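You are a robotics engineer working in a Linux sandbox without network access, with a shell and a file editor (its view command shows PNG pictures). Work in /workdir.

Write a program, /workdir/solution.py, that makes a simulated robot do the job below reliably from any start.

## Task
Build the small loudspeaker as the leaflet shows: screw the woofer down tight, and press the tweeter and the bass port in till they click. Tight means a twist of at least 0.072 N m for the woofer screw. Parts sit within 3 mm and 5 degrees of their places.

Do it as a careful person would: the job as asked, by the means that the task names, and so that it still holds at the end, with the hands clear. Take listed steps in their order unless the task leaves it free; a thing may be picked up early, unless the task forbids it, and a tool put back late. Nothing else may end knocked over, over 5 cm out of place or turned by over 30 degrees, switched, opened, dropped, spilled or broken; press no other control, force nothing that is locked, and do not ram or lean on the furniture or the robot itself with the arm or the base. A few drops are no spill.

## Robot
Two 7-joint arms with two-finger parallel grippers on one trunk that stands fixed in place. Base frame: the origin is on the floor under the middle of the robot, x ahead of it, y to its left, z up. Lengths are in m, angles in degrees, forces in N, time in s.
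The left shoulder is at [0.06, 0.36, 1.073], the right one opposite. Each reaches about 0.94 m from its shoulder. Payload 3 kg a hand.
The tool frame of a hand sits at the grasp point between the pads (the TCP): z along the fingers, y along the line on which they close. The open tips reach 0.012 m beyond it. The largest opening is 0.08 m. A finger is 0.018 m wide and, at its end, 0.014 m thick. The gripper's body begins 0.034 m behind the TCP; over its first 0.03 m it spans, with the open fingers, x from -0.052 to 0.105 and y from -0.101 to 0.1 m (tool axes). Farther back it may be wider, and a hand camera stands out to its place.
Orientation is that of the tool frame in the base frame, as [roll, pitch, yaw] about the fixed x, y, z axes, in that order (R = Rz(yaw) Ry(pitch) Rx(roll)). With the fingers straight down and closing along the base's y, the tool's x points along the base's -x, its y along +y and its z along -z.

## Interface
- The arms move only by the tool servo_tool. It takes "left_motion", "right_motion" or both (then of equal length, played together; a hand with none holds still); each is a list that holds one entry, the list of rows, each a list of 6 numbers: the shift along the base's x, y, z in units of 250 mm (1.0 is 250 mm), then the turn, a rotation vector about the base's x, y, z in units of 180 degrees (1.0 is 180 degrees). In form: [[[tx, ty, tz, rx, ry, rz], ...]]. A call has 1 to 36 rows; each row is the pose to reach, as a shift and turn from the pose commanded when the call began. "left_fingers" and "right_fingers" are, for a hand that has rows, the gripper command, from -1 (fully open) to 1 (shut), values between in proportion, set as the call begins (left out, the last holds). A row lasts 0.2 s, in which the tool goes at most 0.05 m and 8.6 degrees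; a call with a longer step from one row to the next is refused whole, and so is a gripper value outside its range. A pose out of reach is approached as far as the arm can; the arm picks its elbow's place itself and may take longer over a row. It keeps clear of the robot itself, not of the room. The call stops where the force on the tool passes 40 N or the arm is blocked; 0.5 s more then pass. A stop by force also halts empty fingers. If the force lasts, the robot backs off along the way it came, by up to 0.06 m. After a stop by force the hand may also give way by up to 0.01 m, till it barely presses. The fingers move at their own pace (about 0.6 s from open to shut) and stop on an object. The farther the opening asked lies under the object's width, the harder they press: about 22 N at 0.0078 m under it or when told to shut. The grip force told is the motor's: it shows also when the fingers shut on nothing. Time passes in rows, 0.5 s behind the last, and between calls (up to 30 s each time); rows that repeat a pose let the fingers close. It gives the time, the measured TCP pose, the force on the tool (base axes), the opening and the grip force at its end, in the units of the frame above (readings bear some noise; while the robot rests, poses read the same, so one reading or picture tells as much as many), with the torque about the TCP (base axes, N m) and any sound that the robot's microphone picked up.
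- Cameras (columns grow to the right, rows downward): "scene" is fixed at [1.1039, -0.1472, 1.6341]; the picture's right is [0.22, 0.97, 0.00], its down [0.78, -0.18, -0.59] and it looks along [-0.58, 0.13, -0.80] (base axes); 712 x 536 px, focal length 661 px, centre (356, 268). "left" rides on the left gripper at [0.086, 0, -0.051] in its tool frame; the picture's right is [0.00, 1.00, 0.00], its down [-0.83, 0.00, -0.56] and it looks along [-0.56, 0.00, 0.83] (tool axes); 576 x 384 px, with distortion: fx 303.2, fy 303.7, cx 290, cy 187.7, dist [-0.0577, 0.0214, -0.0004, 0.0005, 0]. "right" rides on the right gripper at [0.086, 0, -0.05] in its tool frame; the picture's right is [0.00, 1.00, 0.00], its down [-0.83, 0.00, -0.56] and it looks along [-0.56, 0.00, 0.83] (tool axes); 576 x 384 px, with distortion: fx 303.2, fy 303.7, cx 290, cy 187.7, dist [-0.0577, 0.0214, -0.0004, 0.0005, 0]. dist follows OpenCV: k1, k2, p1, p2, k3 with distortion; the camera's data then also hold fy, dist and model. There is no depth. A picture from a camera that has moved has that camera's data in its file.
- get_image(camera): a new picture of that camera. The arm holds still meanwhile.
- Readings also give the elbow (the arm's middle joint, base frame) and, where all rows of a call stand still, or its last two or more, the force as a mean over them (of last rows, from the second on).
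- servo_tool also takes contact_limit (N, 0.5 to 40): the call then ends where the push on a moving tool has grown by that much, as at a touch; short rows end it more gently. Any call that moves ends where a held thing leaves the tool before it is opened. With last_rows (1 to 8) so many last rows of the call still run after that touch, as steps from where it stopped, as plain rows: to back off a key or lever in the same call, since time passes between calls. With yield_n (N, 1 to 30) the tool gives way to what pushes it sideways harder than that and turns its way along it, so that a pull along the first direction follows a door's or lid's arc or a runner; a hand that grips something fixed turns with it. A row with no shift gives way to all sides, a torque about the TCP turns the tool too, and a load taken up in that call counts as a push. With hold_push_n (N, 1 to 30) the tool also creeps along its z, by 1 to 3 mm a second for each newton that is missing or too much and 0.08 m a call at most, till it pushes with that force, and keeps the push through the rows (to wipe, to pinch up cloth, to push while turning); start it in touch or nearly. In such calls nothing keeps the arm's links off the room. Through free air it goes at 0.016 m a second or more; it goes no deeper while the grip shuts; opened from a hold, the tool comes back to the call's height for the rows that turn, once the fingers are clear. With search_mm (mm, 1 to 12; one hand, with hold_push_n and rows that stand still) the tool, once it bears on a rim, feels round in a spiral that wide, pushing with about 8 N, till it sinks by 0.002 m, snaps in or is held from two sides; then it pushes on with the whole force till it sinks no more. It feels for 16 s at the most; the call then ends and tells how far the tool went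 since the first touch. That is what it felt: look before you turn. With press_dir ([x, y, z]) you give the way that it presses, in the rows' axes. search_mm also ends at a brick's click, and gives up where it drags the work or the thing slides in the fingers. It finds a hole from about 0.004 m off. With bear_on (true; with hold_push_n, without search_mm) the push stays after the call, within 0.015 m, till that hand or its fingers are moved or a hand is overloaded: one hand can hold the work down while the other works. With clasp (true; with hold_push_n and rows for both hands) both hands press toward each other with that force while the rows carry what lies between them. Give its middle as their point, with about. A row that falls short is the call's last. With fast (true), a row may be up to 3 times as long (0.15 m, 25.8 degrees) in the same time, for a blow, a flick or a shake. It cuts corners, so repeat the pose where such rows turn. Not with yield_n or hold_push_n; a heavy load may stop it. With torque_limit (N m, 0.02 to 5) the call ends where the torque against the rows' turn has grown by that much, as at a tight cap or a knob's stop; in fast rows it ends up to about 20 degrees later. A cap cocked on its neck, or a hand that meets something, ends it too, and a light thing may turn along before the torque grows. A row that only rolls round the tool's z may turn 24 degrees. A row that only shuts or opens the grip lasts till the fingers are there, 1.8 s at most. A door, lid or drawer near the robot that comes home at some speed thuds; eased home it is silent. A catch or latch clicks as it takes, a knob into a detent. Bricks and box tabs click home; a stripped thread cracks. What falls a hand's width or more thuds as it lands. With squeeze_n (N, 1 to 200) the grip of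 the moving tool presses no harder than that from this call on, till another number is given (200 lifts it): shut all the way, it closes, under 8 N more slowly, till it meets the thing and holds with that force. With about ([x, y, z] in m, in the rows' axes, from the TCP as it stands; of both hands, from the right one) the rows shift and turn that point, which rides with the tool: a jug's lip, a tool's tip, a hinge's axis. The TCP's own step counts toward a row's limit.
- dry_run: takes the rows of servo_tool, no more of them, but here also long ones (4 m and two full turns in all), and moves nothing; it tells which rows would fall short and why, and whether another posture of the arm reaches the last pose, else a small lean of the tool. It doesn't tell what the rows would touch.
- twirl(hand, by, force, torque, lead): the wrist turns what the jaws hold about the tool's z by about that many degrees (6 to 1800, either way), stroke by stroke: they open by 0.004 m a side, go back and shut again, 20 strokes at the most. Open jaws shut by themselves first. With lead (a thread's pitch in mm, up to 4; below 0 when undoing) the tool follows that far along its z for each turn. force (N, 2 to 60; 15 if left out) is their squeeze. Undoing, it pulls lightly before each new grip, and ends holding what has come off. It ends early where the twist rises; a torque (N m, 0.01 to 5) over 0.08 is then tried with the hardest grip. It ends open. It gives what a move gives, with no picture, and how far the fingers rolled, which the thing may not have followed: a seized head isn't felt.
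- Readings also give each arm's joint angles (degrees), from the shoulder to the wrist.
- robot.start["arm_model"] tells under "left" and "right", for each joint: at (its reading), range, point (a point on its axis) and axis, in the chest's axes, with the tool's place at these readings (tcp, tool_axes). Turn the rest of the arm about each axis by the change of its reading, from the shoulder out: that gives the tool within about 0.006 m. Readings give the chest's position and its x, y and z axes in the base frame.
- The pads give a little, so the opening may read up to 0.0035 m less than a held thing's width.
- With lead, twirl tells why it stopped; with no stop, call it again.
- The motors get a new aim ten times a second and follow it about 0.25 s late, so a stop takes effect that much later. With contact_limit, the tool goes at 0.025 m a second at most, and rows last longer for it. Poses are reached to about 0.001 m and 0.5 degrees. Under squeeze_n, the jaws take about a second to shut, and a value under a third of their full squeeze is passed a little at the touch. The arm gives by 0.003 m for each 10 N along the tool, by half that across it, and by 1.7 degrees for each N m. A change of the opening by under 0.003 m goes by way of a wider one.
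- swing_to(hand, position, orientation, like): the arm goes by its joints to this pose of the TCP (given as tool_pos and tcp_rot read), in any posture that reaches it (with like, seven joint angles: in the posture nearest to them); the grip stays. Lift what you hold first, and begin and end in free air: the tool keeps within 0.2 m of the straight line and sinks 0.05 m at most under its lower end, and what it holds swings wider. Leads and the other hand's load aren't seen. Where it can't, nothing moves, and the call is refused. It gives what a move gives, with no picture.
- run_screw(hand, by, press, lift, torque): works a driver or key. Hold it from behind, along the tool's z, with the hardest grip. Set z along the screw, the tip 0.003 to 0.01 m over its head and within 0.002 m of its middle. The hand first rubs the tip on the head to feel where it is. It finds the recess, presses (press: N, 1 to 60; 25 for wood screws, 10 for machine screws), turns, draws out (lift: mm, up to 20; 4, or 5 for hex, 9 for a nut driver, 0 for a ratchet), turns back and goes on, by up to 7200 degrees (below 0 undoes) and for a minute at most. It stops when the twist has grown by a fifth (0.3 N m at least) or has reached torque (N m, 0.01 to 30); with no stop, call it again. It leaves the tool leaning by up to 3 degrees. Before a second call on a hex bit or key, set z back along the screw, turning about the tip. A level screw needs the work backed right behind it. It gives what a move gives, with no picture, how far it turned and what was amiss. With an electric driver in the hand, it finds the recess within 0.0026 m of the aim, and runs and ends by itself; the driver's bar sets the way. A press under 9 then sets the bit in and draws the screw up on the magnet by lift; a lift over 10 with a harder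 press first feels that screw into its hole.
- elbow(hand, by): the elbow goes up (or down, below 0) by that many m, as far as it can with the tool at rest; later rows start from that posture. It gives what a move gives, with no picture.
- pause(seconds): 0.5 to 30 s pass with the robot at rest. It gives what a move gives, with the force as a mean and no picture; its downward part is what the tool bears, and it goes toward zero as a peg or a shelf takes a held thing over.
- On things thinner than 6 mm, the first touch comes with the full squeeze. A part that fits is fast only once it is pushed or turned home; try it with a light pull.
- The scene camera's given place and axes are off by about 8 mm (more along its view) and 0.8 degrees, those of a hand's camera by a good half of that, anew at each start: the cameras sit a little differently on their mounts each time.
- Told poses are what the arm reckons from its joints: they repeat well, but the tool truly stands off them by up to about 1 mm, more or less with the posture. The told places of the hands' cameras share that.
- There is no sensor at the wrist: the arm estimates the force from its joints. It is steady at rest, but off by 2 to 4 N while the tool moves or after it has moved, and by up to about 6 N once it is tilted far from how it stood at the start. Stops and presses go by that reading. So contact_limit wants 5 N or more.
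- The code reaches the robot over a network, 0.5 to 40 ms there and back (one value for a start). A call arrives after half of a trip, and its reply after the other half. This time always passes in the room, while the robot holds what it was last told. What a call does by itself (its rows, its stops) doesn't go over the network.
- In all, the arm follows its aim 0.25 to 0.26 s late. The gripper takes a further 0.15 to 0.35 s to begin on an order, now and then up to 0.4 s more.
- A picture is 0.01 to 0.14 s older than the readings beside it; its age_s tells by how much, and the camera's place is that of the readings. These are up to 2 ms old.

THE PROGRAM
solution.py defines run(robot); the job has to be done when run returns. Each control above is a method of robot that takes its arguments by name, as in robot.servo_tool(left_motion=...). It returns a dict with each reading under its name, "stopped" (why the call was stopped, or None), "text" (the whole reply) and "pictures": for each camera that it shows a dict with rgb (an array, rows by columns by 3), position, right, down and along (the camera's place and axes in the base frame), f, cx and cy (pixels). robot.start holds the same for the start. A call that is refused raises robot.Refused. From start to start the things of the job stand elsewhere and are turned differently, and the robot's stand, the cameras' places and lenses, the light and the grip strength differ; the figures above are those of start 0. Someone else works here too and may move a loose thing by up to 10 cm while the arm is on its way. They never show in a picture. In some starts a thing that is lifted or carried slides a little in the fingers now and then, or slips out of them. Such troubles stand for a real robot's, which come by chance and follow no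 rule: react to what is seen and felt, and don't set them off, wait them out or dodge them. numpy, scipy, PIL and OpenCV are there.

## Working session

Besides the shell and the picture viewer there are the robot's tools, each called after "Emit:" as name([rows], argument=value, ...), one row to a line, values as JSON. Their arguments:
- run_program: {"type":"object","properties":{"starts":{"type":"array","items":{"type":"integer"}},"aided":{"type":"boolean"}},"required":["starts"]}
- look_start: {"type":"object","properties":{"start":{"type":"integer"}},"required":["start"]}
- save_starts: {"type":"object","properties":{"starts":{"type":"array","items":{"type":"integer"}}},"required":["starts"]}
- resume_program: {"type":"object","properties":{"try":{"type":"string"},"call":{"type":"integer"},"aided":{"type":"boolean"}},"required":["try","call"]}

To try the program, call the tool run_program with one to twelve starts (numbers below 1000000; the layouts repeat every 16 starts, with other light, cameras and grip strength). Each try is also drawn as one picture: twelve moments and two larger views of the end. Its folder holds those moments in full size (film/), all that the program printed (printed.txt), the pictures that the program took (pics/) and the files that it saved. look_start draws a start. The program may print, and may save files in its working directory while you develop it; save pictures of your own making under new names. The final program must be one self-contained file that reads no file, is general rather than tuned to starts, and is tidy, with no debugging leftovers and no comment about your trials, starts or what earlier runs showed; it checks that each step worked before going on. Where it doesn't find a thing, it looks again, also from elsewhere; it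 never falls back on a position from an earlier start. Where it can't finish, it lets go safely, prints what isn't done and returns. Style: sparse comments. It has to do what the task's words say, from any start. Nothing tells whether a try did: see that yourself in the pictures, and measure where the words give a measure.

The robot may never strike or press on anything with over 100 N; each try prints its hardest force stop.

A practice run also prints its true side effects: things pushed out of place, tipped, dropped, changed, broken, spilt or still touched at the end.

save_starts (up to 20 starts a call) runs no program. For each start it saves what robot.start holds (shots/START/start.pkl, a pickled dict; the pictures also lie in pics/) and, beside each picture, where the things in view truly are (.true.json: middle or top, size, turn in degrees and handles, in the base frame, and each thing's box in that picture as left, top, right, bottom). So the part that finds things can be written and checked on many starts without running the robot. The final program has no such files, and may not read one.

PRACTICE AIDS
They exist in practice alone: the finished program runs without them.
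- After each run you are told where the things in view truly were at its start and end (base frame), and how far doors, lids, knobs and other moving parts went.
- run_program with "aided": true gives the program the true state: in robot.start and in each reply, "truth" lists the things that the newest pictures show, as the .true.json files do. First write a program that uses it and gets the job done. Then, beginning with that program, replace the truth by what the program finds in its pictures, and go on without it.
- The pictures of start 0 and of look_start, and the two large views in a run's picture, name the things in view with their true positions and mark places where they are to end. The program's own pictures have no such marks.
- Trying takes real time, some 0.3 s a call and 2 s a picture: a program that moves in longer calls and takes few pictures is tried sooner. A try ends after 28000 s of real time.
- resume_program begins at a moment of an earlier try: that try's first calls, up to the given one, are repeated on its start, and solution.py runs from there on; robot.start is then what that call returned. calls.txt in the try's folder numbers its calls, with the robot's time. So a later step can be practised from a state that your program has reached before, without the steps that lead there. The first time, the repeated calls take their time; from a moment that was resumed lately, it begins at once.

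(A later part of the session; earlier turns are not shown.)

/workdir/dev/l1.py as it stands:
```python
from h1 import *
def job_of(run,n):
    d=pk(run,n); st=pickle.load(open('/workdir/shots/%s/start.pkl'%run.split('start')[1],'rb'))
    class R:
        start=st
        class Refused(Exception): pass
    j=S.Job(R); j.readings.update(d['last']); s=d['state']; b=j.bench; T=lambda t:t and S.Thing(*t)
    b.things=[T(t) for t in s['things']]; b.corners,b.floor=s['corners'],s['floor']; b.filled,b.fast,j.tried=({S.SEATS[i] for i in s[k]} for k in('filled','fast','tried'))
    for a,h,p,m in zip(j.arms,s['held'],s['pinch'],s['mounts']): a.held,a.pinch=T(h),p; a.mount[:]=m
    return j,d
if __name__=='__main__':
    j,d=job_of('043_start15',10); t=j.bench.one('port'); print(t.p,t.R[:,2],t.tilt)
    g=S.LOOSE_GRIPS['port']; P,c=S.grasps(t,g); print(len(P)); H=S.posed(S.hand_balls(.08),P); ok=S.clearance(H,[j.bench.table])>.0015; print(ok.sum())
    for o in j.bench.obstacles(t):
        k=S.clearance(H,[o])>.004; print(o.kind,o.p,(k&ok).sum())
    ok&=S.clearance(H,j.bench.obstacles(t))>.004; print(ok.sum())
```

Emit:
run_program(starts=[0,1,2,3,4,5,6,7], aided=true)

```text
start 0: the program ran to its end; ended at 561 s after 284 calls; force stops 0; side effects: none; picture: runs/054_start0/film.png
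truly, at the start (base frame, m): loudspeaker cabinet middle [0.555, -0.012, 0.78], turned 0.0 degrees; woofer middle [0.404, -0.02, 0.753], turned 114.0 degrees; woofer screw middle [0.566, -0.139, 0.74], turned 154.0 degrees; woofer screw middle [0.489, 0.136, 0.74], turned -74.0 degrees; woofer screw middle [0.629, 0.003, 0.74], turned 1.0 degrees; woofer screw middle [0.482, -0.067, 0.74], turned -170.0 degrees; tweeter middle [0.394, 0.14, 0.742], turned 108.0 degrees; bass port middle [0.421, 0.076, 0.762], turned 168.0 degrees; loudspeaker leaflet middle [0.674, 0.306, 0.863], turned 15.0 degrees; electric cross screwdriver middle [0.764, 0.071, 0.889], turned 26.0 degrees; way bar (green end pushed in: it drives in; red: o middle [0.767, 0.066, 0.838], slid to 0.005 (shut -0.005, open 0.005); electric cross screwdriver shaft middle [0.764, 0.071, 0.785], turned to -0.0 degrees (shut 0.0, open 360.0); yellow screwdriver block middle [0.764, 0.071, 0.765], turned 26.0 degrees; cross screwdriver middle [0.756, -0.103, 0.745], turned 2.0 degrees; woofer screw block middle [0.715, -0.027, 0.742], turned 0.0 degrees
truly, at the end (base frame, m): loudspeaker cabinet middle [0.527, -0.014, 0.78], turned 1.0 degrees; woofer middle [0.527, -0.013, 0.819], turned -179.0 degrees; woofer screw middle [0.558, -0.044, 0.832], turned 177.0 degrees; woofer screw middle [0.496, 0.017, 0.832], turned 178.0 degrees; woofer screw middle [0.4, -0.065, 0.733], turned 47.0 degrees; woofer screw middle [0.496, -0.045, 0.832], turned 65.0 degrees; tweeter middle [0.394, 0.14, 0.742], turned 108.0 degrees; bass port middle [0.421, 0.076, 0.762], turned 168.0 degrees
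truly, parts that move: way bar (green end pushed in: it drives in; red: o slides from -5 (shut) to 5 (open) mm: 5 at the start, 5 to 5 on the way, 5 at the end; electric cross screwdriver shaft turns from 0 (shut) to 360 (open) degrees: -0 at the start, -0 to -0 on the way, -0 at the end
  call 165 move<follow_route<travel<aim<g ['heard: thud', 'stopped in row 10 (right hand): the held thing left the tool; the commanded pose is now th']
Setback: Trouble('the screw left the fingers') call 166 pic 40 ['fit', 'gauge_beside', 'aim', 'travel', 'go', 'follow_route', 'move', 'servo']
  call 204 move<follow_route<travel<put_d ['heard: thud']
Setback: Trouble('the screw left the fingers') call 205 pic 52 ['fit', 'fetch', 'lay_out', 'put_down', 'travel', 'go', 'follow_route', 'move', 'servo']
Setback: NoWay('no free place for the screw') call 249 pic 66 ['fit', 'fetch', 'lay_out']
Setback: NoWay('no way to take the screw') call 281 pic 77 ['fit', 'fetch', 'take', 'grasp', 'approach']
Not done: put the screws in; drive the screws; check the screws; set the tweeter in; press the tweeter home; set the bass port in; press the bass port home.
calls 284 t 561.3

start 1: the program ran to its end; ended at 1111 s after 623 calls; force stops 2, the hardest at 40 N; side effects: none; picture: runs/054_start1/film.png
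truly, at the start (base frame, m): loudspeaker cabinet middle [0.555, -0.012, 0.78], turned 0.0 degrees; woofer middle [0.42, 0.03, 0.753], turned -175.0 degrees; woofer screw middle [0.341, -0.01, 0.74], turned -177.0 degrees; woofer screw middle [0.631, 0.127, 0.74], turned -6.0 degrees; woofer screw middle [0.843, -0.062, 0.74], turned 62.0 degrees; woofer screw middle [0.719, -0.137, 0.74], turned -67.0 degrees; tweeter middle [0.52, 0.165, 0.742], turned -166.0 degrees; bass port middle [0.384, -0.053, 0.762], turned -177.0 degrees; loudspeaker leaflet middle [0.633, 0.342, 0.863], turned 4.0 degrees; electric cross screwdriver middle [0.722, 0.127, 0.889], turned -9.0 degrees; way bar (green end pushed in: it drives in; red: o middle [0.721, 0.123, 0.838], slid to 0.005 (shut -0.005, open 0.005); electric cross screwdriver shaft middle [0.722, 0.128, 0.785], turned to -0.0 degrees (shut 0.0, open 360.0); yellow screwdriver block middle [0.722, 0.128, 0.765], turned -9.0 degrees; cross screwdriver middle [0.74, -0.1, 0.745], turned 0.0 degrees; woofer screw block middle [0.715, -0.027, 0.742], turned 0.0 degrees; driver valve middle [0.899, -0.092, 0.786], turned -115.0 degrees
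truly, at the end (base frame, m): loudspeaker cabinet middle [0.555, -0.012, 0.78], turned -1.0 degrees; woofer middle [0.555, -0.012, 0.819], turned 178.0 degrees; woofer screw middle [0.525, 0.02, 0.827], turned -76.0 degrees; woofer screw middle [0.523, -0.042, 0.827], turned -121.0 degrees; woofer screw middle [0.587, 0.018, 0.827], turned 141.0 degrees; woofer screw middle [0.585, -0.044, 0.827], turned -4.0 degrees; tweeter middle [0.557, 0.055, 0.827], turned 137.0 degrees; bass port middle [0.553, -0.079, 0.803], turned 168.0 degrees
truly, parts that move: way bar (green end pushed in: it drives in; red: o slides from -5 (shut) to 5 (open) mm: 5 at the start, 5 to 5 on the way, 5 at the end; electric cross screwdriver shaft turns from 0 (shut) to 360 (open) degrees: -0 at the start, -10268.9 to -0 on the way, -10268.9 at the end
  call 60 retreat<travel<close_views<cle ['right hand out of reach, approached as far as the arm can: row 26 (row 26: the arm is stre']
Setback: Trouble('the stand is not where it was seen') call 294 pic 61 ['put_back', 'drag', 'locate']
  call 366 run_down<drive ['stopped in row 30 (left hand): the force on the tool passed its limit at 40 N (the reading']
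  call 368 run_down<drive ['stopped in row 4 (left hand): the force on the tool passed its limit at 40 N (the readings']
  call 411 move<follow_route<travel<aim<i ['heard: thud', 'stopped in row 7 (left hand): the held thing left the tool; the commanded pose is now the ']
Setback: Trouble('the tweeter left the fingers') call 412 pic 82 ['fit', 'insert', 'aim', 'travel', 'go', 'follow_route', 'move', 'servo']
Setback: Trouble('the tweeter is not where it was seen') call 448 pic 94 ['fit', 'empty_hands', 'set_down', 'put_down', 'locate']
Setback: Trouble('the tweeter is not where it was seen') call 487 pic 106 ['fit', 'empty_hands', 'set_down', 'put_down', 'locate']
The loudspeaker is built.
calls 623 t 1110.8

start 2: the program ran to its end; ended at 662 s after 373 calls; force stops 1, the hardest at 40 N; side effects: none; picture: runs/054_start2/film.png
truly, at the start (base frame, m): loudspeaker cabinet middle [0.555, -0.012, 0.78], turned 0.0 degrees; woofer middle [0.407, 0.024, 0.753], turned -15.0 degrees; woofer screw middle [0.602, -0.134, 0.74], turned -101.0 degrees; woofer screw middle [0.513, 0.121, 0.74], turned -165.0 degrees; woofer screw middle [0.64, 0.066, 0.74], turned 26.0 degrees; woofer screw middle [0.809, -0.039, 0.74], turned 111.0 degrees; tweeter middle [0.415, 0.197, 0.742], turned -67.0 degrees; bass port middle [0.458, -0.108, 0.762], turned -94.0 degrees; electric cross screwdriver middle [0.659, 0.146, 0.889], turned -7.0 degrees; loudspeaker leaflet middle [0.567, 0.363, 0.863], turned 4.0 degrees; way bar (green end pushed in: it drives in; red: o middle [0.658, 0.141, 0.838], slid to 0.005 (shut -0.005, open 0.005); electric cross screwdriver shaft middle [0.659, 0.147, 0.785], turned to -0.0 degrees (shut 0.0, open 360.0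); yellow screwdriver block middle [0.659, 0.147, 0.765], turned -7.0 degrees; cross screwdriver middle [0.733, -0.095, 0.745], turned -6.0 degrees; woofer screw block middle [0.715, -0.027, 0.742], turned 0.0 degrees; driver valve middle [0.899, -0.092, 0.786], turned -115.0 degrees
truly, at the end (base frame, m): loudspeaker cabinet middle [0.555, -0.012, 0.78], turned -2.0 degrees; woofer middle [0.555, -0.013, 0.819], turned -3.0 degrees; woofer screw middle [0.523, -0.042, 0.827], turned -116.0 degrees; woofer screw middle [0.526, 0.02, 0.827], turned 108.0 degrees; woofer screw middle [0.588, 0.017, 0.827], turned -74.0 degrees; woofer screw middle [0.585, -0.045, 0.827], turned 147.0 degrees; tweeter middle [0.558, 0.054, 0.827], turned -84.0 degrees; bass port middle [0.553, -0.079, 0.803], turned -127.0 degrees; electric cross screwdriver middle [0.646, 0.156, 0.889], turned -8.0 degrees
truly, parts that move: way bar (green end pushed in: it drives in; red: o slides from -5 (shut) to 5 (open) mm: 5 at the start, 5 to 5 on the way, 5 at the end; electric cross screwdriver shaft turns from 0 (shut) to 360 (open) degrees: -0 at the start, -11178 to -0 on the way, -11178 at the end
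  call 293 run_down<drive ['stopped in row 9 (left hand): the force on the tool passed its limit at 40 N (the readings']
The loudspeaker is built.
calls 373 t 662.2

start 3: the program ran to its end; ended at 649 s after 332 calls; force stops 0; side effects: none; picture: runs/054_start3/film.png
truly, at the start (base frame, m): loudspeaker cabinet middle [0.527, -0.002, 0.78], turned 3.0 degrees; woofer middle [0.538, 0.168, 0.753], turned -91.0 degrees; woofer screw middle [0.365, -0.05, 0.74], turned 75.0 degrees; woofer screw middle [0.61, 0.133, 0.74], turned -167.0 degrees; woofer screw middle [0.607, -0.142, 0.74], turned 38.0 degrees; woofer screw middle [0.628, 0.029, 0.74], turned 100.0 degrees; tweeter middle [0.411, 0.141, 0.742], turned 161.0 degrees; bass port middle [0.389, -0.006, 0.762], turned 173.0 degrees; loudspeaker leaflet middle [0.576, 0.328, 0.863], turned 2.0 degrees; electric cross screwdriver middle [0.717, 0.112, 0.889], turned -17.0 degrees; way bar (green end pushed in: it drives in; red: o middle [0.715, 0.108, 0.838], slid to 0.005 (shut -0.005, open 0.005); electric cross screwdriver shaft middle [0.717, 0.113, 0.785], turned to -0.0 degrees (shut 0.0, open 360.0); yellow screwdriver block middle [0.717, 0.113, 0.765], turned -17.0 degrees; cross screwdriver middle [0.74, -0.1, 0.745], turned -11.0 degrees
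truly, at the end (base frame, m): loudspeaker cabinet middle [0.527, -0.002, 0.78], turned 3.0 degrees; woofer middle [0.527, -0.002, 0.819], turned -86.0 degrees; woofer screw middle [0.498, -0.035, 0.832], turned -97.0 degrees; woofer screw middle [0.595, 0.155, 0.733], turned -81.0 degrees; woofer screw middle [0.56, -0.031, 0.832], turned 9.0 degrees; woofer screw middle [0.556, 0.031, 0.832], turned 160.0 degrees; tweeter middle [0.411, 0.141, 0.742], turned 161.0 degrees; bass port middle [0.389, -0.006, 0.762], turned 173.0 degrees
truly, parts that move: way bar (green end pushed in: it drives in; red: o slides from -5 (shut) to 5 (open) mm: 5 at the start, 5 to 5 on the way, 5 at the end; electric cross screwdriver shaft turns from 0 (shut) to 360 (open) degrees: -0 at the start, -0 to -0 on the way, -0 at the end
  call 85 move<follow_route<travel<aim<g ['stopped in row 10 (left hand): the held thing left the tool; the commanded pose is now the']
Setback: Trouble('the screw left the fingers') call 86 pic 26 ['fit', 'gauge_beside', 'aim', 'travel', 'go', 'follow_route', 'move', 'servo']
Setback: Trouble('the fingers missed the screw') call 201 pic 52 ['fit', 'fetch', 'take', 'grasp']
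Setback: Trouble('the fingers missed the screw') call 234 pic 63 ['fit', 'fetch', 'take', 'grasp']
Setback: Trouble('the screw is not where it was seen') call 275 pic 76 ['fit', 'empty_hands', 'set_down', 'put_down', 'locate']
Setback: NoWay('no room to take the screw') call 330 pic 97 ['fit', 'fetch']
Not done: put the screws in; drive the screws; check the screws; set the tweeter in; press the tweeter home; set the bass port in; press the bass port home.
calls 332 t 649.2

start 4: the program ran to its end; ended at 638 s after 355 calls; force stops 1, the hardest at 40 N; side effects: none; picture: runs/054_start4/film.png
truly, at the start (base frame, m): loudspeaker cabinet middle [0.555, -0.012, 0.78], turned 0.0 degrees; woofer middle [0.429, -0.017, 0.753], turned -84.0 degrees; woofer screw middle [0.447, 0.144, 0.74], turned 47.0 degrees; woofer screw middle [0.596, 0.128, 0.74], turned 179.0 degrees; woofer screw middle [0.545, -0.137, 0.74], turned -87.0 degrees; woofer screw middle [0.811, -0.063, 0.74], turned 147.0 degrees; tweeter middle [0.374, -0.115, 0.742], turned -115.0 degrees; bass port middle [0.396, 0.127, 0.762], turned -122.0 degrees; electric cross screwdriver middle [0.741, 0.073, 0.889], turned 23.0 degrees; loudspeaker leaflet middle [0.621, 0.322, 0.863], turned 14.0 degrees; way bar (green end pushed in: it drives in; red: o middle [0.743, 0.069, 0.838], slid to 0.005 (shut -0.005, open 0.005); electric cross screwdriver shaft middle [0.741, 0.074, 0.785], turned to -0.0 degrees (shut 0.0, open 360.0); yellow screwdriver block middle [0.741, 0.074, 0.765], turned 23.0 degrees; power valve middle [0.899, 0.068, 0.804], turned -75.0 degrees; woofer screw block middle [0.715, -0.027, 0.742], turned 0.0 degrees; power valve middle [0.899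, -0.012, 0.804], turned -130.0 degrees
truly, at the end (base frame, m): loudspeaker cabinet middle [0.555, -0.012, 0.78], turned 0.0 degrees; woofer middle [0.555, -0.013, 0.819], turned -90.0 degrees; woofer screw middle [0.524, 0.019, 0.827], turned 180.0 degrees; woofer screw middle [0.586, 0.019, 0.827], turned 61.0 degrees; woofer screw middle [0.524, -0.043, 0.827], turned -56.0 degrees; woofer screw middle [0.586, -0.043, 0.827], turned 179.0 degrees; tweeter middle [0.555, 0.055, 0.827], turned 170.0 degrees; bass port middle [0.555, -0.079, 0.803], turned -31.0 degrees
truly, parts that move: way bar (green end pushed in: it drives in; red: o slides from -5 (shut) to 5 (open) mm: 5 at the start, 5 to 5 on the way, 5 at the end; electric cross screwdriver shaft turns from 0 (shut) to 360 (open) degrees: -0 at the start, -10020.7 to -0 on the way, -10020.7 at the end
  call 221 run_down<drive ['stopped in row 8 (left hand): the force on the tool passed its limit at 40 N (the readings']
The loudspeaker is built.
calls 355 t 638.5

start 5: the program ran to its end; ended at 752 s after 415 calls; force stops 2, the hardest at 40 N; side effects: none; picture: runs/054_start5/film.png
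truly, at the start (base frame, m): loudspeaker cabinet middle [0.555, 0.095, 0.78], turned 1.0 degrees; woofer middle [0.4, 0.014, 0.753], turned 36.0 degrees; woofer screw middle [0.789, 0.166, 0.74], turned 147.0 degrees; woofer screw middle [0.469, 0.103, 0.74], turned -138.0 degrees; woofer screw middle [0.664, 0.109, 0.74], turned 28.0 degrees; woofer screw middle [0.552, 0.251, 0.74], turned -162.0 degrees; tweeter middle [0.439, 0.205, 0.742], turned -2.0 degrees; bass port middle [0.418, 0.106, 0.762], turned -75.0 degrees; loudspeaker leaflet middle [0.577, 0.401, 0.863], turned 5.0 degrees; electric cross screwdriver middle [0.689, 0.186, 0.889], turned -16.0 degrees; way bar (green end pushed in: it drives in; red: o middle [0.688, 0.182, 0.838], slid to 0.005 (shut -0.005, open 0.005); cross screwdriver middle [0.737, -0.004, 0.745], turned 6.0 degrees; electric cross screwdriver shaft middle [0.689, 0.187, 0.785], turned to -0.0 degrees (shut 0.0, open 360.0); yellow screwdriver block middle [0.69, 0.187, 0.765], turned -16.0 degrees; driver valve middle [0.899, 0.008, 0.786], turned -115.0 degrees; woofer screw block middle [0.715, 0.073, 0.742], turned 0.0 degrees
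truly, at the end (base frame, m): loudspeaker cabinet middle [0.553, 0.093, 0.78], turned 0.0 degrees; woofer middle [0.554, 0.093, 0.819], turned 0.0 degrees; woofer screw middle [0.523, 0.062, 0.827], turned 38.0 degrees; woofer screw middle [0.522, 0.124, 0.827], turned -109.0 degrees; woofer screw middle [0.585, 0.062, 0.827], turned -42.0 degrees; woofer screw middle [0.584, 0.124, 0.827], turned -117.0 degrees; tweeter middle [0.553, 0.16, 0.827], turned 59.0 degrees; bass port middle [0.554, 0.026, 0.803], turned -121.0 degrees
truly, parts that move: way bar (green end pushed in: it drives in; red: o slides from -5 (shut) to 5 (open) mm: 5 at the start, 5 to 5 on the way, 5 at the end; electric cross screwdriver shaft turns from 0 (shut) to 360 (open) degrees: -0 at the start, -9894.3 to -0 on the way, -9894.3 at the end
Setback: TypeError("can't multiply sequence by non-int of type 'numpy.bool'") call 57 pic 21 ['look_round', 'clear_doubts']
  call 323 run_down<drive ['stopped in row 4 (left hand): the force on the tool passed its limit at 40 N (the readings']
  call 338 run_down<drive ['stopped in row 5 (left hand): the force on the tool passed its limit at 40 N (the readings']
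The loudspeaker is built.
calls 415 t 752.4

start 6: the program ran to its end; ended at 382 s after 146 calls; force stops 0; side effects: none; picture: runs/054_start6/film.png
truly, at the start (base frame, m): loudspeaker cabinet middle [0.55, 0.071, 0.78], turned 6.0 degrees; woofer middle [0.406, 0.094, 0.753], turned -78.0 degrees; woofer screw middle [0.548, 0.261, 0.74], turned 129.0 degrees; woofer screw middle [0.683, -0.043, 0.74], turned 73.0 degrees; woofer screw middle [0.814, 0.095, 0.74], turned 36.0 degrees; woofer screw middle [0.597, -0.057, 0.74], turned 131.0 degrees; tweeter middle [0.419, 0.271, 0.742], turned -79.0 degrees; bass port middle [0.434, -0.014, 0.762], turned -56.0 degrees; loudspeaker leaflet middle [0.607, 0.432, 0.863], turned -1.0 degrees; electric cross screwdriver middle [0.726, 0.229, 0.889], turned 0.0 degrees; way bar (green end pushed in: it drives in; red: o middle [0.726, 0.224, 0.838], slid to 0.005 (shut -0.005, open 0.005); electric cross screwdriver shaft middle [0.726, 0.23, 0.785], turned to -0.0 degrees (shut 0.0, open 360.0); yellow screwdriver block middle [0.726, 0.23, 0.765], turned 0.0 degrees; cross screwdriver middle [0.746, 0.01, 0.745], turned 1.0 degrees; woofer screw block middle [0.715, 0.073, 0.742], turned 0.0 degrees
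truly, at the end (base frame, m): loudspeaker cabinet middle [0.55, 0.071, 0.78], turned 6.0 degrees; woofer middle [0.406, 0.094, 0.753], turned -78.0 degrees; woofer screw middle [0.548, 0.261, 0.74], turned 129.0 degrees; woofer screw middle [0.683, -0.043, 0.74], turned 73.0 degrees; woofer screw middle [0.814, 0.095, 0.74], turned 36.0 degrees; woofer screw middle [0.597, -0.057, 0.74], turned 131.0 degrees; tweeter middle [0.419, 0.271, 0.742], turned -79.0 degrees; bass port middle [0.434, -0.014, 0.762], turned -56.0 degrees
truly, parts that move: way bar (green end pushed in: it drives in; red: o slides from -5 (shut) to 5 (open) mm: 5 at the start, 5 to 5 on the way, 5 at the end; electric cross screwdriver shaft turns from 0 (shut) to 360 (open) degrees: -0 at the start, -0 to -0 on the way, -0 at the end
Setback: TypeError("can't multiply sequence by non-int of type 'numpy.bool'") call 48 pic 19 ['look_round', 'clear_doubts']
Setback: TypeError("can't multiply sequence by non-int of type 'numpy.bool'") call 70 pic 28 ['look_round', 'clear_doubts']
Setback: TypeError("can't multiply sequence by non-int of type 'numpy.bool'") call 99 pic 39 ['look_round', 'clear_doubts']
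Setback: TypeError("can't multiply sequence by non-int of type 'numpy.bool'") call 144 pic 54 ['look_round', 'clear_doubts']
Not done: set the woofer in; put the screws in; drive the screws; check the screws; set the tweeter in; press the tweeter home; set the bass port in; press the bass port home.
calls 146 t 381.6

start 7: the program ran to its end; ended at 663 s after 387 calls; force stops 0; side effects: none; picture: runs/054_start7/film.png
truly, at the start (base frame, m): loudspeaker cabinet middle [0.555, 0.038, 0.78], turned 0.0 degrees; woofer middle [0.426, 0.023, 0.753], turned -69.0 degrees; woofer screw middle [0.84, 0.074, 0.74], turned -51.0 degrees; woofer screw middle [0.485, -0.104, 0.74], turned 89.0 degrees; woofer screw middle [0.594, 0.17, 0.74], turned -57.0 degrees; woofer screw middle [0.597, -0.085, 0.74], turned -87.0 degrees; tweeter middle [0.43, 0.143, 0.742], turned 0.0 degrees; bass port middle [0.472, 0.228, 0.762], turned -21.0 degrees; loudspeaker leaflet middle [0.632, 0.391, 0.863], turned -4.0 degrees; electric cross screwdriver middle [0.72, 0.196, 0.889], turned 6.0 degrees; cross screwdriver middle [0.731, -0.058, 0.745], turned -7.0 degrees; way bar (green end pushed in: it drives in; red: o middle [0.721, 0.191, 0.838], slid to 0.005 (shut -0.005, open 0.005); woofer screw block middle [0.715, 0.023, 0.742], turned 0.0 degrees; electric cross screwdriver shaft middle [0.72, 0.196, 0.785], turned to -0.0 degrees (shut 0.0, open 360.0); driver valve middle [0.899, -0.042, 0.786], turned -115.0 degrees; yellow screwdriver block middle [0.72, 0.197, 0.765], turned 6.0 degrees
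truly, at the end (base frame, m): loudspeaker cabinet middle [0.527, 0.023, 0.78], turned 1.0 degrees; woofer middle [0.527, 0.024, 0.819], turned -88.0 degrees; woofer screw middle [0.559, -0.007, 0.827], turned -24.0 degrees; woofer screw middle [0.557, 0.055, 0.827], turned 70.0 degrees; woofer screw middle [0.497, -0.008, 0.827], turned -30.0 degrees; tweeter middle [0.526, 0.09, 0.827], turned -163.0 degrees; bass port middle [0.529, -0.044, 0.803], turned 74.0 degrees
truly, parts that move: way bar (green end pushed in: it drives in; red: o slides from -5 (shut) to 5 (open) mm: 5 at the start, 5 to 5 on the way, 5 at the end; electric cross screwdriver shaft turns from 0 (shut) to 360 (open) degrees: -0 at the start, -10016.8 to -0 on the way, -10016.8 at the end
The loudspeaker is built.
calls 387 t 662.9
```

```bash
cd /workdir; cat dev/lg.sh; cat dev/ed.py; cat dev/pv.py; cat dev/s1.py; grep -n "run_down" runs/054_start2/log.txt | cut -c1-210
```

```text
#!/bin/bash
# lg.sh run from to [extra grep -v pattern]: compact log between calls
awk -v a=$2 -v b=$3 '{ if ($1 ~ /^[0-9]+$/) k=$1; if (k>=a && k<=b) print }' /workdir/runs/$1/log.txt | grep -v "view_about\|close_views\|sink<\|# search\|# map" | grep -v "${4:-NOTHING}" | sed 's/np.float64//g; s/<follow_route//; s/<fetch<fit//; s/<spoilt//; s/ t[0-9.]* / /; s/ F\[[^]]*\]//; s/<travel//; s/<insert<fit//; s/, /,/g' | cut -c1-${W:-150}
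def sub(path, old, new):
    path='/workdir/src/'+path; s=open(path).read(); assert s.count(old)==1, (path, s.count(old), old); open(path,'w').write(s.replace(old,new))
def between(path, a, b, new):
    path='/workdir/src/'+path; s=open(path).read(); assert s.count(a)==1,(path,a); i=s.index(a); j=s.index(b,i); open(path,'w').write(s[:i]+new+s[j:])
A,B,D1,D2,D3,D4,E,F='a_geometry.py b_planning.py d1_looks.py d2_fitting.py d3_search.py d4_bench.py e_arm.py f_job.py'.split()
import sys,cv2,pickle,numpy as np
# pv.py run cols n[:x0,y0,x1,y1[:scale]] ...  (upright coordinates)
def show(run,cols,specs,out='/tmp/o.png'):
    ims=[]
    for s in specs:
        a=s.split(':'); r=run
        if '/' in a[0]: r,a[0]=a[0].split('/')
        d=pickle.load(open('/workdir/runs/%s/p%03d.pkl'%(r,int(a[0])),'rb')); im=d['pic']['rgb'][...,::-1]
        if d['side']!='scene': im=im[::-1,::-1]
        if len(a)>1 and a[1]: x0,y0,x1,y1=map(int,a[1].split(',')); im=im[y0:y1,x0:x1]
        k=float(a[2]) if len(a)>2 else 1
        im=cv2.resize(im,None,fx=k,fy=k,interpolation=cv2.INTER_CUBIC); cv2.putText(im,a[0]+d['side'][0],(3,14),0,.5,(0,0,255),1); ims.append(im)
    tile(ims,cols,out)
def tile(ims,cols,out='/tmp/o.png'):
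    ims=[np.dstack([i]*3) if i.ndim==2 else i for i in ims]
    H=max(i.shape[0] for i in ims); W=max(i.shape[1] for i in ims)
    M=np.zeros((H*((len(ims)+cols-1)//cols),W*cols,3),np.uint8)
    for k,i in enumerate(ims): M[k//cols*H:k//cols*H+i.shape[0],k%cols*W:k%cols*W+i.shape[1]]=i
    cv2.imwrite(out,M)
if __name__=='__main__': show(sys.argv[1],int(sys.argv[2]),sys.argv[3:])
from l1 import *
import glob,re
def held_cases(prefs):
    for f in sorted(sum([glob.glob('/workdir/runs/%s*/log.txt'%a) for a in prefs],[])):
        L=open(f).read().split('\n'); run=f.split('/')[3]
        for i,l in enumerate(L):
            m=re.match(r'\d+ pic (\d+) ',l)
            if m and any(x.startswith('   # held') and 'screw' in x for x in L[i+1:i+3] if x.startswith('   #')) and L[i+1].startswith('   #'): yield run,int(m.group(1))
def load(run,n):
    d=pk(run,n); s=d['state']; m=int(run.split('start')[1])%16
    st=pickle.load(open('/workdir/shots/%d/start.pkl'%m,'rb'))
    class R:
        start=st
        class Refused(Exception): pass
        def get_image(camera): return {'pictures':{camera:d['pic']}}
    j=S.Job(R); j.readings.update(d['last']); b=j.bench; T=lambda t:t and S.Thing(*t)
    b.things=[T(t) for t in s['things']]; b.corners,b.floor=s['corners'],s['floor']; b.filled,b.fast,j.tried=({S.SEATS[i] for i in s[k]} for k in('filled','fast','tried'))
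    for a,h,p,m in zip(j.arms,s['held'],s['pinch'],s['mounts']): a.held,a.pinch=T(h),p; a.mount[:]=m
    arm=j.arms[d['side']=='left']; v=arm.view()
    return j,arm,v,[t for t in d['last'].get('truth',[]) if t['name']=='woofer screw']
if __name__=='__main__':
  for n in (47,48,49,50,51,52,54,57,58):
    j,arm,v,T=load('051_start14',n); j.bench.locate([v],j.bench.one('cabinet'),arm.load); O=j.bench.others()
    p,R=arm.frame; L=arm.load; t=min(T,key=lambda t:S.length(np.array(t['centre'])-L.p)); fr=(p+R@arm.pinch,R); out=[]
    for pitch in range(-60,61,8):
        c=S.nudged(L,S.spread_of(0,0,0,0,pitch,0),*fr)
        c=S.slide(c,[v],O,S.changes_of(z=S.span(3,.5),roll=S.span(12,3)),fr)[1]
        sh,c=S.refine(c,[v],O,S.spread_of(.4,.4,.5,2,1,1),fr,2); out.append('%2d'%(sh*100))
    print(n,'true tilt',t['tilt'],'believed %.0f'%L.tilt,' '.join(out))
299:229 t352.0 l sink<run_down<drive [0.5216, -0.0446, 1.0462] [-179.6, 1.8, -178.2] w0.042 F[0.3, 1.1, -4.0] q[26, 12, 16, 108, -5, 59, 46] 
300:230 t352.7 l sink<run_down<drive [0.5215, -0.0444, 1.0431] [-179.6, 1.8, -178.2] w0.042 F[1.9, 0.3, -3.1] q[26, 12, 16, 108, -5, 59, 46] 
301:231 t353.6 l sink<run_down<drive [0.5222, -0.0435, 1.0386] [-179.6, 1.8, -178.2] w0.042 F[0.9, 0.6, -2.6] q[26, 12, 16, 108, -5, 58, 46] 
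302:232 t355.8 l feel<run_down<drive [0.5224, -0.0438, 1.034] [-179.6, 1.9, -178.2] w0.042 F[1.1, 0.6, -5.0] q[26, 13, 16, 109, -5, 58, 46] ['touch']
303:233 t357.3 l feel<run_down<drive [0.5222, -0.0438, 1.0336] [-179.6, 1.9, -178.2] w0.042 F[1.0, -0.2, -4.6] q[26, 13, 16, 109, -5, 58, 46] ['touch']
304:234 t363.8 l run_down<drive [0.5222, -0.0438, 1.0327] [-179.6, 1.8, -178.2] w0.042 F[1.4, 1.0, 0.8] q[26, 13, 16, 108, -5, 58, 46] 
305:235 t370.3 l run_down<drive [0.522, -0.0436, 1.031] [-179.6, 1.9, -178.2] w0.042 F[1.5, 1.1, 3.2] q[26, 13, 16, 109, -6, 57, 47] 
306:236 t376.9 l run_down<drive [0.5222, -0.0438, 1.0283] [-179.6, 1.8, -178.2] w0.042 F[-0.3, 1.4, 3.3] q[26, 13, 16, 109, -6, 57, 47] 
307:237 t379.1 l run_down<drive [0.5222, -0.0435, 1.0275] [-179.7, 1.7, -177.8] w0.042 F[-0.3, 0.8, -6.0] q[26, 13, 16, 109, -6, 57, 47] ['touch']
308:238 t385.6 l run_down<drive [0.5222, -0.0434, 1.0275] [-179.7, 1.8, -177.8] w0.042 F[-0.8, 0.6, 1.8] q[26, 13, 16, 109, -6, 57, 47] 
309:239 t389.6 l run_down<drive [0.522, -0.0428, 1.0265] [-179.6, 2.1, -177.9] w0.042 F[1.3, 0.1, -5.4] q[26, 13, 16, 109, -6, 56, 47] ['touch']
310:240 t396.1 l run_down<drive [0.5224, -0.043, 1.0267] [-179.7, 1.9, -177.9] w0.042 F[-0.2, 0.4, 1.5] q[26, 13, 16, 109, -6, 57, 47] 
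311:241 t399.8 l run_down<drive [0.5224, -0.0428, 1.0262] [-179.8, 2.0, -177.8] w0.0422 F[0.6, 0.6, -2.4] q[26, 13, 16, 109, -6, 57, 47] ['touch']
312:   # run_down True sunk 10.5
324:248 t404.7 l sink<run_down<drive [0.5859, 0.0174, 1.0443] [179.9, 1.7, 177.0] w0.0422 F[1.4, 1.0, -3.6] q[21, 15, 13, 104, -5, 60, 33] 
325:249 t405.4 l sink<run_down<drive [0.5862, 0.0159, 1.0404] [179.9, 1.8, 177.0] w0.0422 F[0.4, 1.8, -6.2] q[21, 15, 13, 104, -5, 60, 34] 
326:250 t406.3 l sink<run_down<drive [0.5859, 0.0175, 1.0368] [179.9, 1.8, 177.0] w0.0422 F[-0.5, 1.0, -5.4] q[21, 15, 13, 105, -5, 59, 34] 
327:251 t408.8 l feel<run_down<drive [0.5861, 0.0171, 1.0317] [-179.9, 2.0, 177.0] w0.0422 F[0.6, 1.4, -5.1] q[21, 15, 13, 105, -5, 58, 34] ['touch']
328:252 t410.6 l feel<run_down<drive [0.5865, 0.0168, 1.0315] [180.0, 1.9, 177.0] w0.0422 F[0.2, 1.2, -6.0] q[21, 15, 13, 105, -5, 58, 34] ['touch']
329:253 t417.1 l run_down<drive [0.5865, 0.017, 1.0314] [180.0, 1.8, 177.0] w0.0422 F[-0.8, 0.6, 1.3] q[21, 15, 13, 105, -5, 59, 34] 
330:254 t423.6 l run_down<drive [0.5865, 0.017, 1.0287] [180.0, 1.8, 177.0] w0.0422 F[-0.2, 0.6, 3.0] q[21, 16, 13, 105, -5, 58, 34] 
331:255 t430.1 l run_down<drive [0.5861, 0.0174, 1.0267] [-179.9, 1.8, 177.1] w0.0422 F[-0.8, 0.3, 8.7] q[21, 16, 13, 106, -5, 58, 34] 
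332:256 t431.3 l run_down<drive [0.5862, 0.0176, 1.0256] [-180.0, 1.6, 177.0] w0.042 F[1.6, -0.2, -4.0] q[21, 16, 13, 106, -5, 58, 34] ['touch']
333:257 t437.8 l run_down<drive [0.5862, 0.0175, 1.0255] [-180.0, 1.6, 177.1] w0.042 F[0.9, -0.7, 2.2] q[21, 16, 13, 106, -5, 58, 34] 
334:258 t441.8 l run_down<drive [0.5867, 0.0174, 1.0238] [-180.0, 1.7, 177.1] w0.0422 F[1.6, -0.4, -5.3] q[21, 16, 13, 106, -5, 58, 34] ['touch']
335:259 t448.3 l run_down<drive [0.5866, 0.0174, 1.0237] [180.0, 1.8, 177.1] w0.042 F[1.4, -0.5, 1.0] q[21, 16, 13, 106, -5, 58, 34] 
336:260 t452.2 l run_down<drive [0.5869, 0.0173, 1.0233] [-179.9, 1.9, 177.1] w0.0422 F[1.2, -1.2, -6.1] q[21, 16, 13, 106, -5, 57, 34] ['touch']
337:   # run_down True sunk 11.2
345:265 t455.9 l sink<run_down<drive [0.5242, 0.0189, 1.0426] [-179.9, 2.0, 176.6] w0.0422 F[0.8, 1.5, -3.8] q[22, 6, 15, 116, -3, 56, 35] 
346:266 t456.8 l sink<run_down<drive [0.5232, 0.0206, 1.0381] [-179.9, 2.0, 176.6] w0.0422 F[0.3, 0.0, -4.4] q[22, 6, 15, 117, -3, 56, 35] 
347:267 t457.5 l sink<run_down<drive [0.5228, 0.0196, 1.0339] [-179.9, 1.9, 176.6] w0.0422 F[0.6, 0.3, -3.7] q[22, 6, 15, 117, -3, 55, 35] 
348:268 t459.7 l feel<run_down<drive [0.5232, 0.0198, 1.0294] [-180.0, 2.3, 176.6] w0.042 F[2.8, 0.0, -3.9] q[22, 6, 15, 118, -4, 54, 36] ['touch']
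349:269 t461.0 l feel<run_down<drive [0.5231, 0.0197, 1.0294] [179.8, 2.0, 176.6] w0.042 F[2.1, -0.5, -4.5] q[22, 6, 15, 118, -4, 55, 36] ['touch']
350:270 t467.5 l run_down<drive [0.5237, 0.02, 1.0287] [179.9, 1.6, 176.6] w0.042 F[1.4, 1.2, 2.4] q[22, 7, 15, 117, -3, 55, 35] 
351:271 t474.1 l run_down<drive [0.5236, 0.0195, 1.0264] [179.7, 1.6, 176.6] w0.042 F[2.2, 2.4, 3.0] q[22, 7, 15, 117, -4, 55, 36] 
352:272 t480.7 l run_down<drive [0.5232, 0.0194, 1.0231] [179.8, 1.5, 176.6] w0.042 F[1.0, 0.3, -5.3] q[22, 7, 15, 118, -3, 54, 35] ['touch']
353:273 t487.2 l run_down<drive [0.5233, 0.0193, 1.023] [179.8, 1.5, 176.6] w0.042 F[-0.4, -0.1, 0.4] q[22, 7, 15, 118, -3, 54, 36] 
354:274 t489.6 l run_down<drive [0.5231, 0.0192, 1.0221] [179.8, 1.6, 176.7] w0.042 F[1.5, 1.2, -7.2] q[22, 7, 15, 118, -4, 54, 36] ['touch']
355:275 t496.1 l run_down<drive [0.5231, 0.0192, 1.0221] [179.7, 1.7, 176.8] w0.042 F[0.1, 1.8, 0.1] q[22, 7, 15, 118, -4, 54, 36] 
356:276 t497.8 l run_down<drive [0.5231, 0.019, 1.0226] [179.8, 1.7, 177.0] w0.042 F[-0.6, 2.3, -3.7] q[22, 7, 15, 118, -4, 54, 36] ['touch']
357:   # run_down True sunk 9.7
365:281 t501.6 l sink<run_down<drive [0.5841, -0.0449, 1.04] [179.9, 1.0, 177.6] w0.042 F[0.4, -1.3, -4.0] q[25, 22, 15, 95, -7, 64, 40] 
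366:282 t502.5 l sink<run_down<drive [0.5833, -0.0444, 1.0364] [179.9, 1.0, 177.6] w0.042 F[0.9, 0.1, -3.4] q[25, 22, 15, 95, -7, 63, 40] 
367:283 t503.4 l sink<run_down<drive [0.5836, -0.0446, 1.0308] [179.9, 1.0, 177.6] w0.042 F[1.8, -0.4, -3.1] q[25, 22, 15, 96, -7, 62, 40] 
368:284 t505.6 l feel<run_down<drive [0.584, -0.0451, 1.0276] [179.8, 1.2, 177.6] w0.042 F[1.6, 0.3, -4.0] q[25, 22, 15, 96, -7, 62, 40] ['touch']
369:285 t507.1 l feel<run_down<drive [0.5841, -0.0452, 1.0275] [179.8, 1.1, 177.6] w0.042 F[-0.4, -0.7, -3.8] q[25, 22, 15, 96, -7, 62, 40] ['touch']
370:286 t513.6 l run_down<drive [0.5844, -0.0451, 1.0269] [179.7, 1.0, 177.6] w0.042 F[0.5, -0.5, 1.9] q[25, 22, 15, 96, -7, 62, 40] 
371:287 t520.1 l run_down<drive [0.5843, -0.0454, 1.0246] [179.7, 1.0, 177.6] w0.042 F[1.6, 0.4, 4.4] q[25, 22, 15, 96, -7, 62, 40] 
372:288 t526.7 l run_down<drive [0.5837, -0.0451, 1.0216] [179.7, 0.9, 178.2] w0.042 F[0.8, 1.0, 2.9] q[25, 22, 15, 96, -7, 62, 40] 
373:289 t528.2 l run_down<drive [0.5834, -0.0452, 1.0217] [179.7, 0.7, 177.8] w0.042 F[-0.8, 1.4, -3.2] q[25, 23, 15, 96, -7, 62, 40] ['touch']
374:290 t534.7 l run_down<drive [0.5833, -0.0455, 1.0207] [179.7, 0.8, 178.2] w0.042 F[1.1, 0.8, 2.3] q[25, 23, 15, 96, -7, 62, 40] 
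375:291 t537.3 l run_down<drive [0.5836, -0.0458, 1.0202] [179.7, 0.8, 178.1] w0.042 F[1.4, -0.9, -3.2] q[25, 23, 15, 96, -7, 62, 40] ['touch']
376:292 t543.8 l run_down<drive [0.5833, -0.0456, 1.0196] [179.7, 0.9, 178.1] w0.042 F[1.0, -1.1, 1.6] q[25, 23, 15, 96, -7, 62, 40] 
377:293 t545.9 l run_down<drive [0.5839, -0.0457, 1.0205] [179.6, 0.7, 178.7] w0.042 F[-0.1, 1.2, -2.5] q[25, 23, 15, 96, -7, 62, 41] ['stopped in row 9 (left hand): the force on the tool passed its limit at 40
378:   # run_down True sunk 9.6
```

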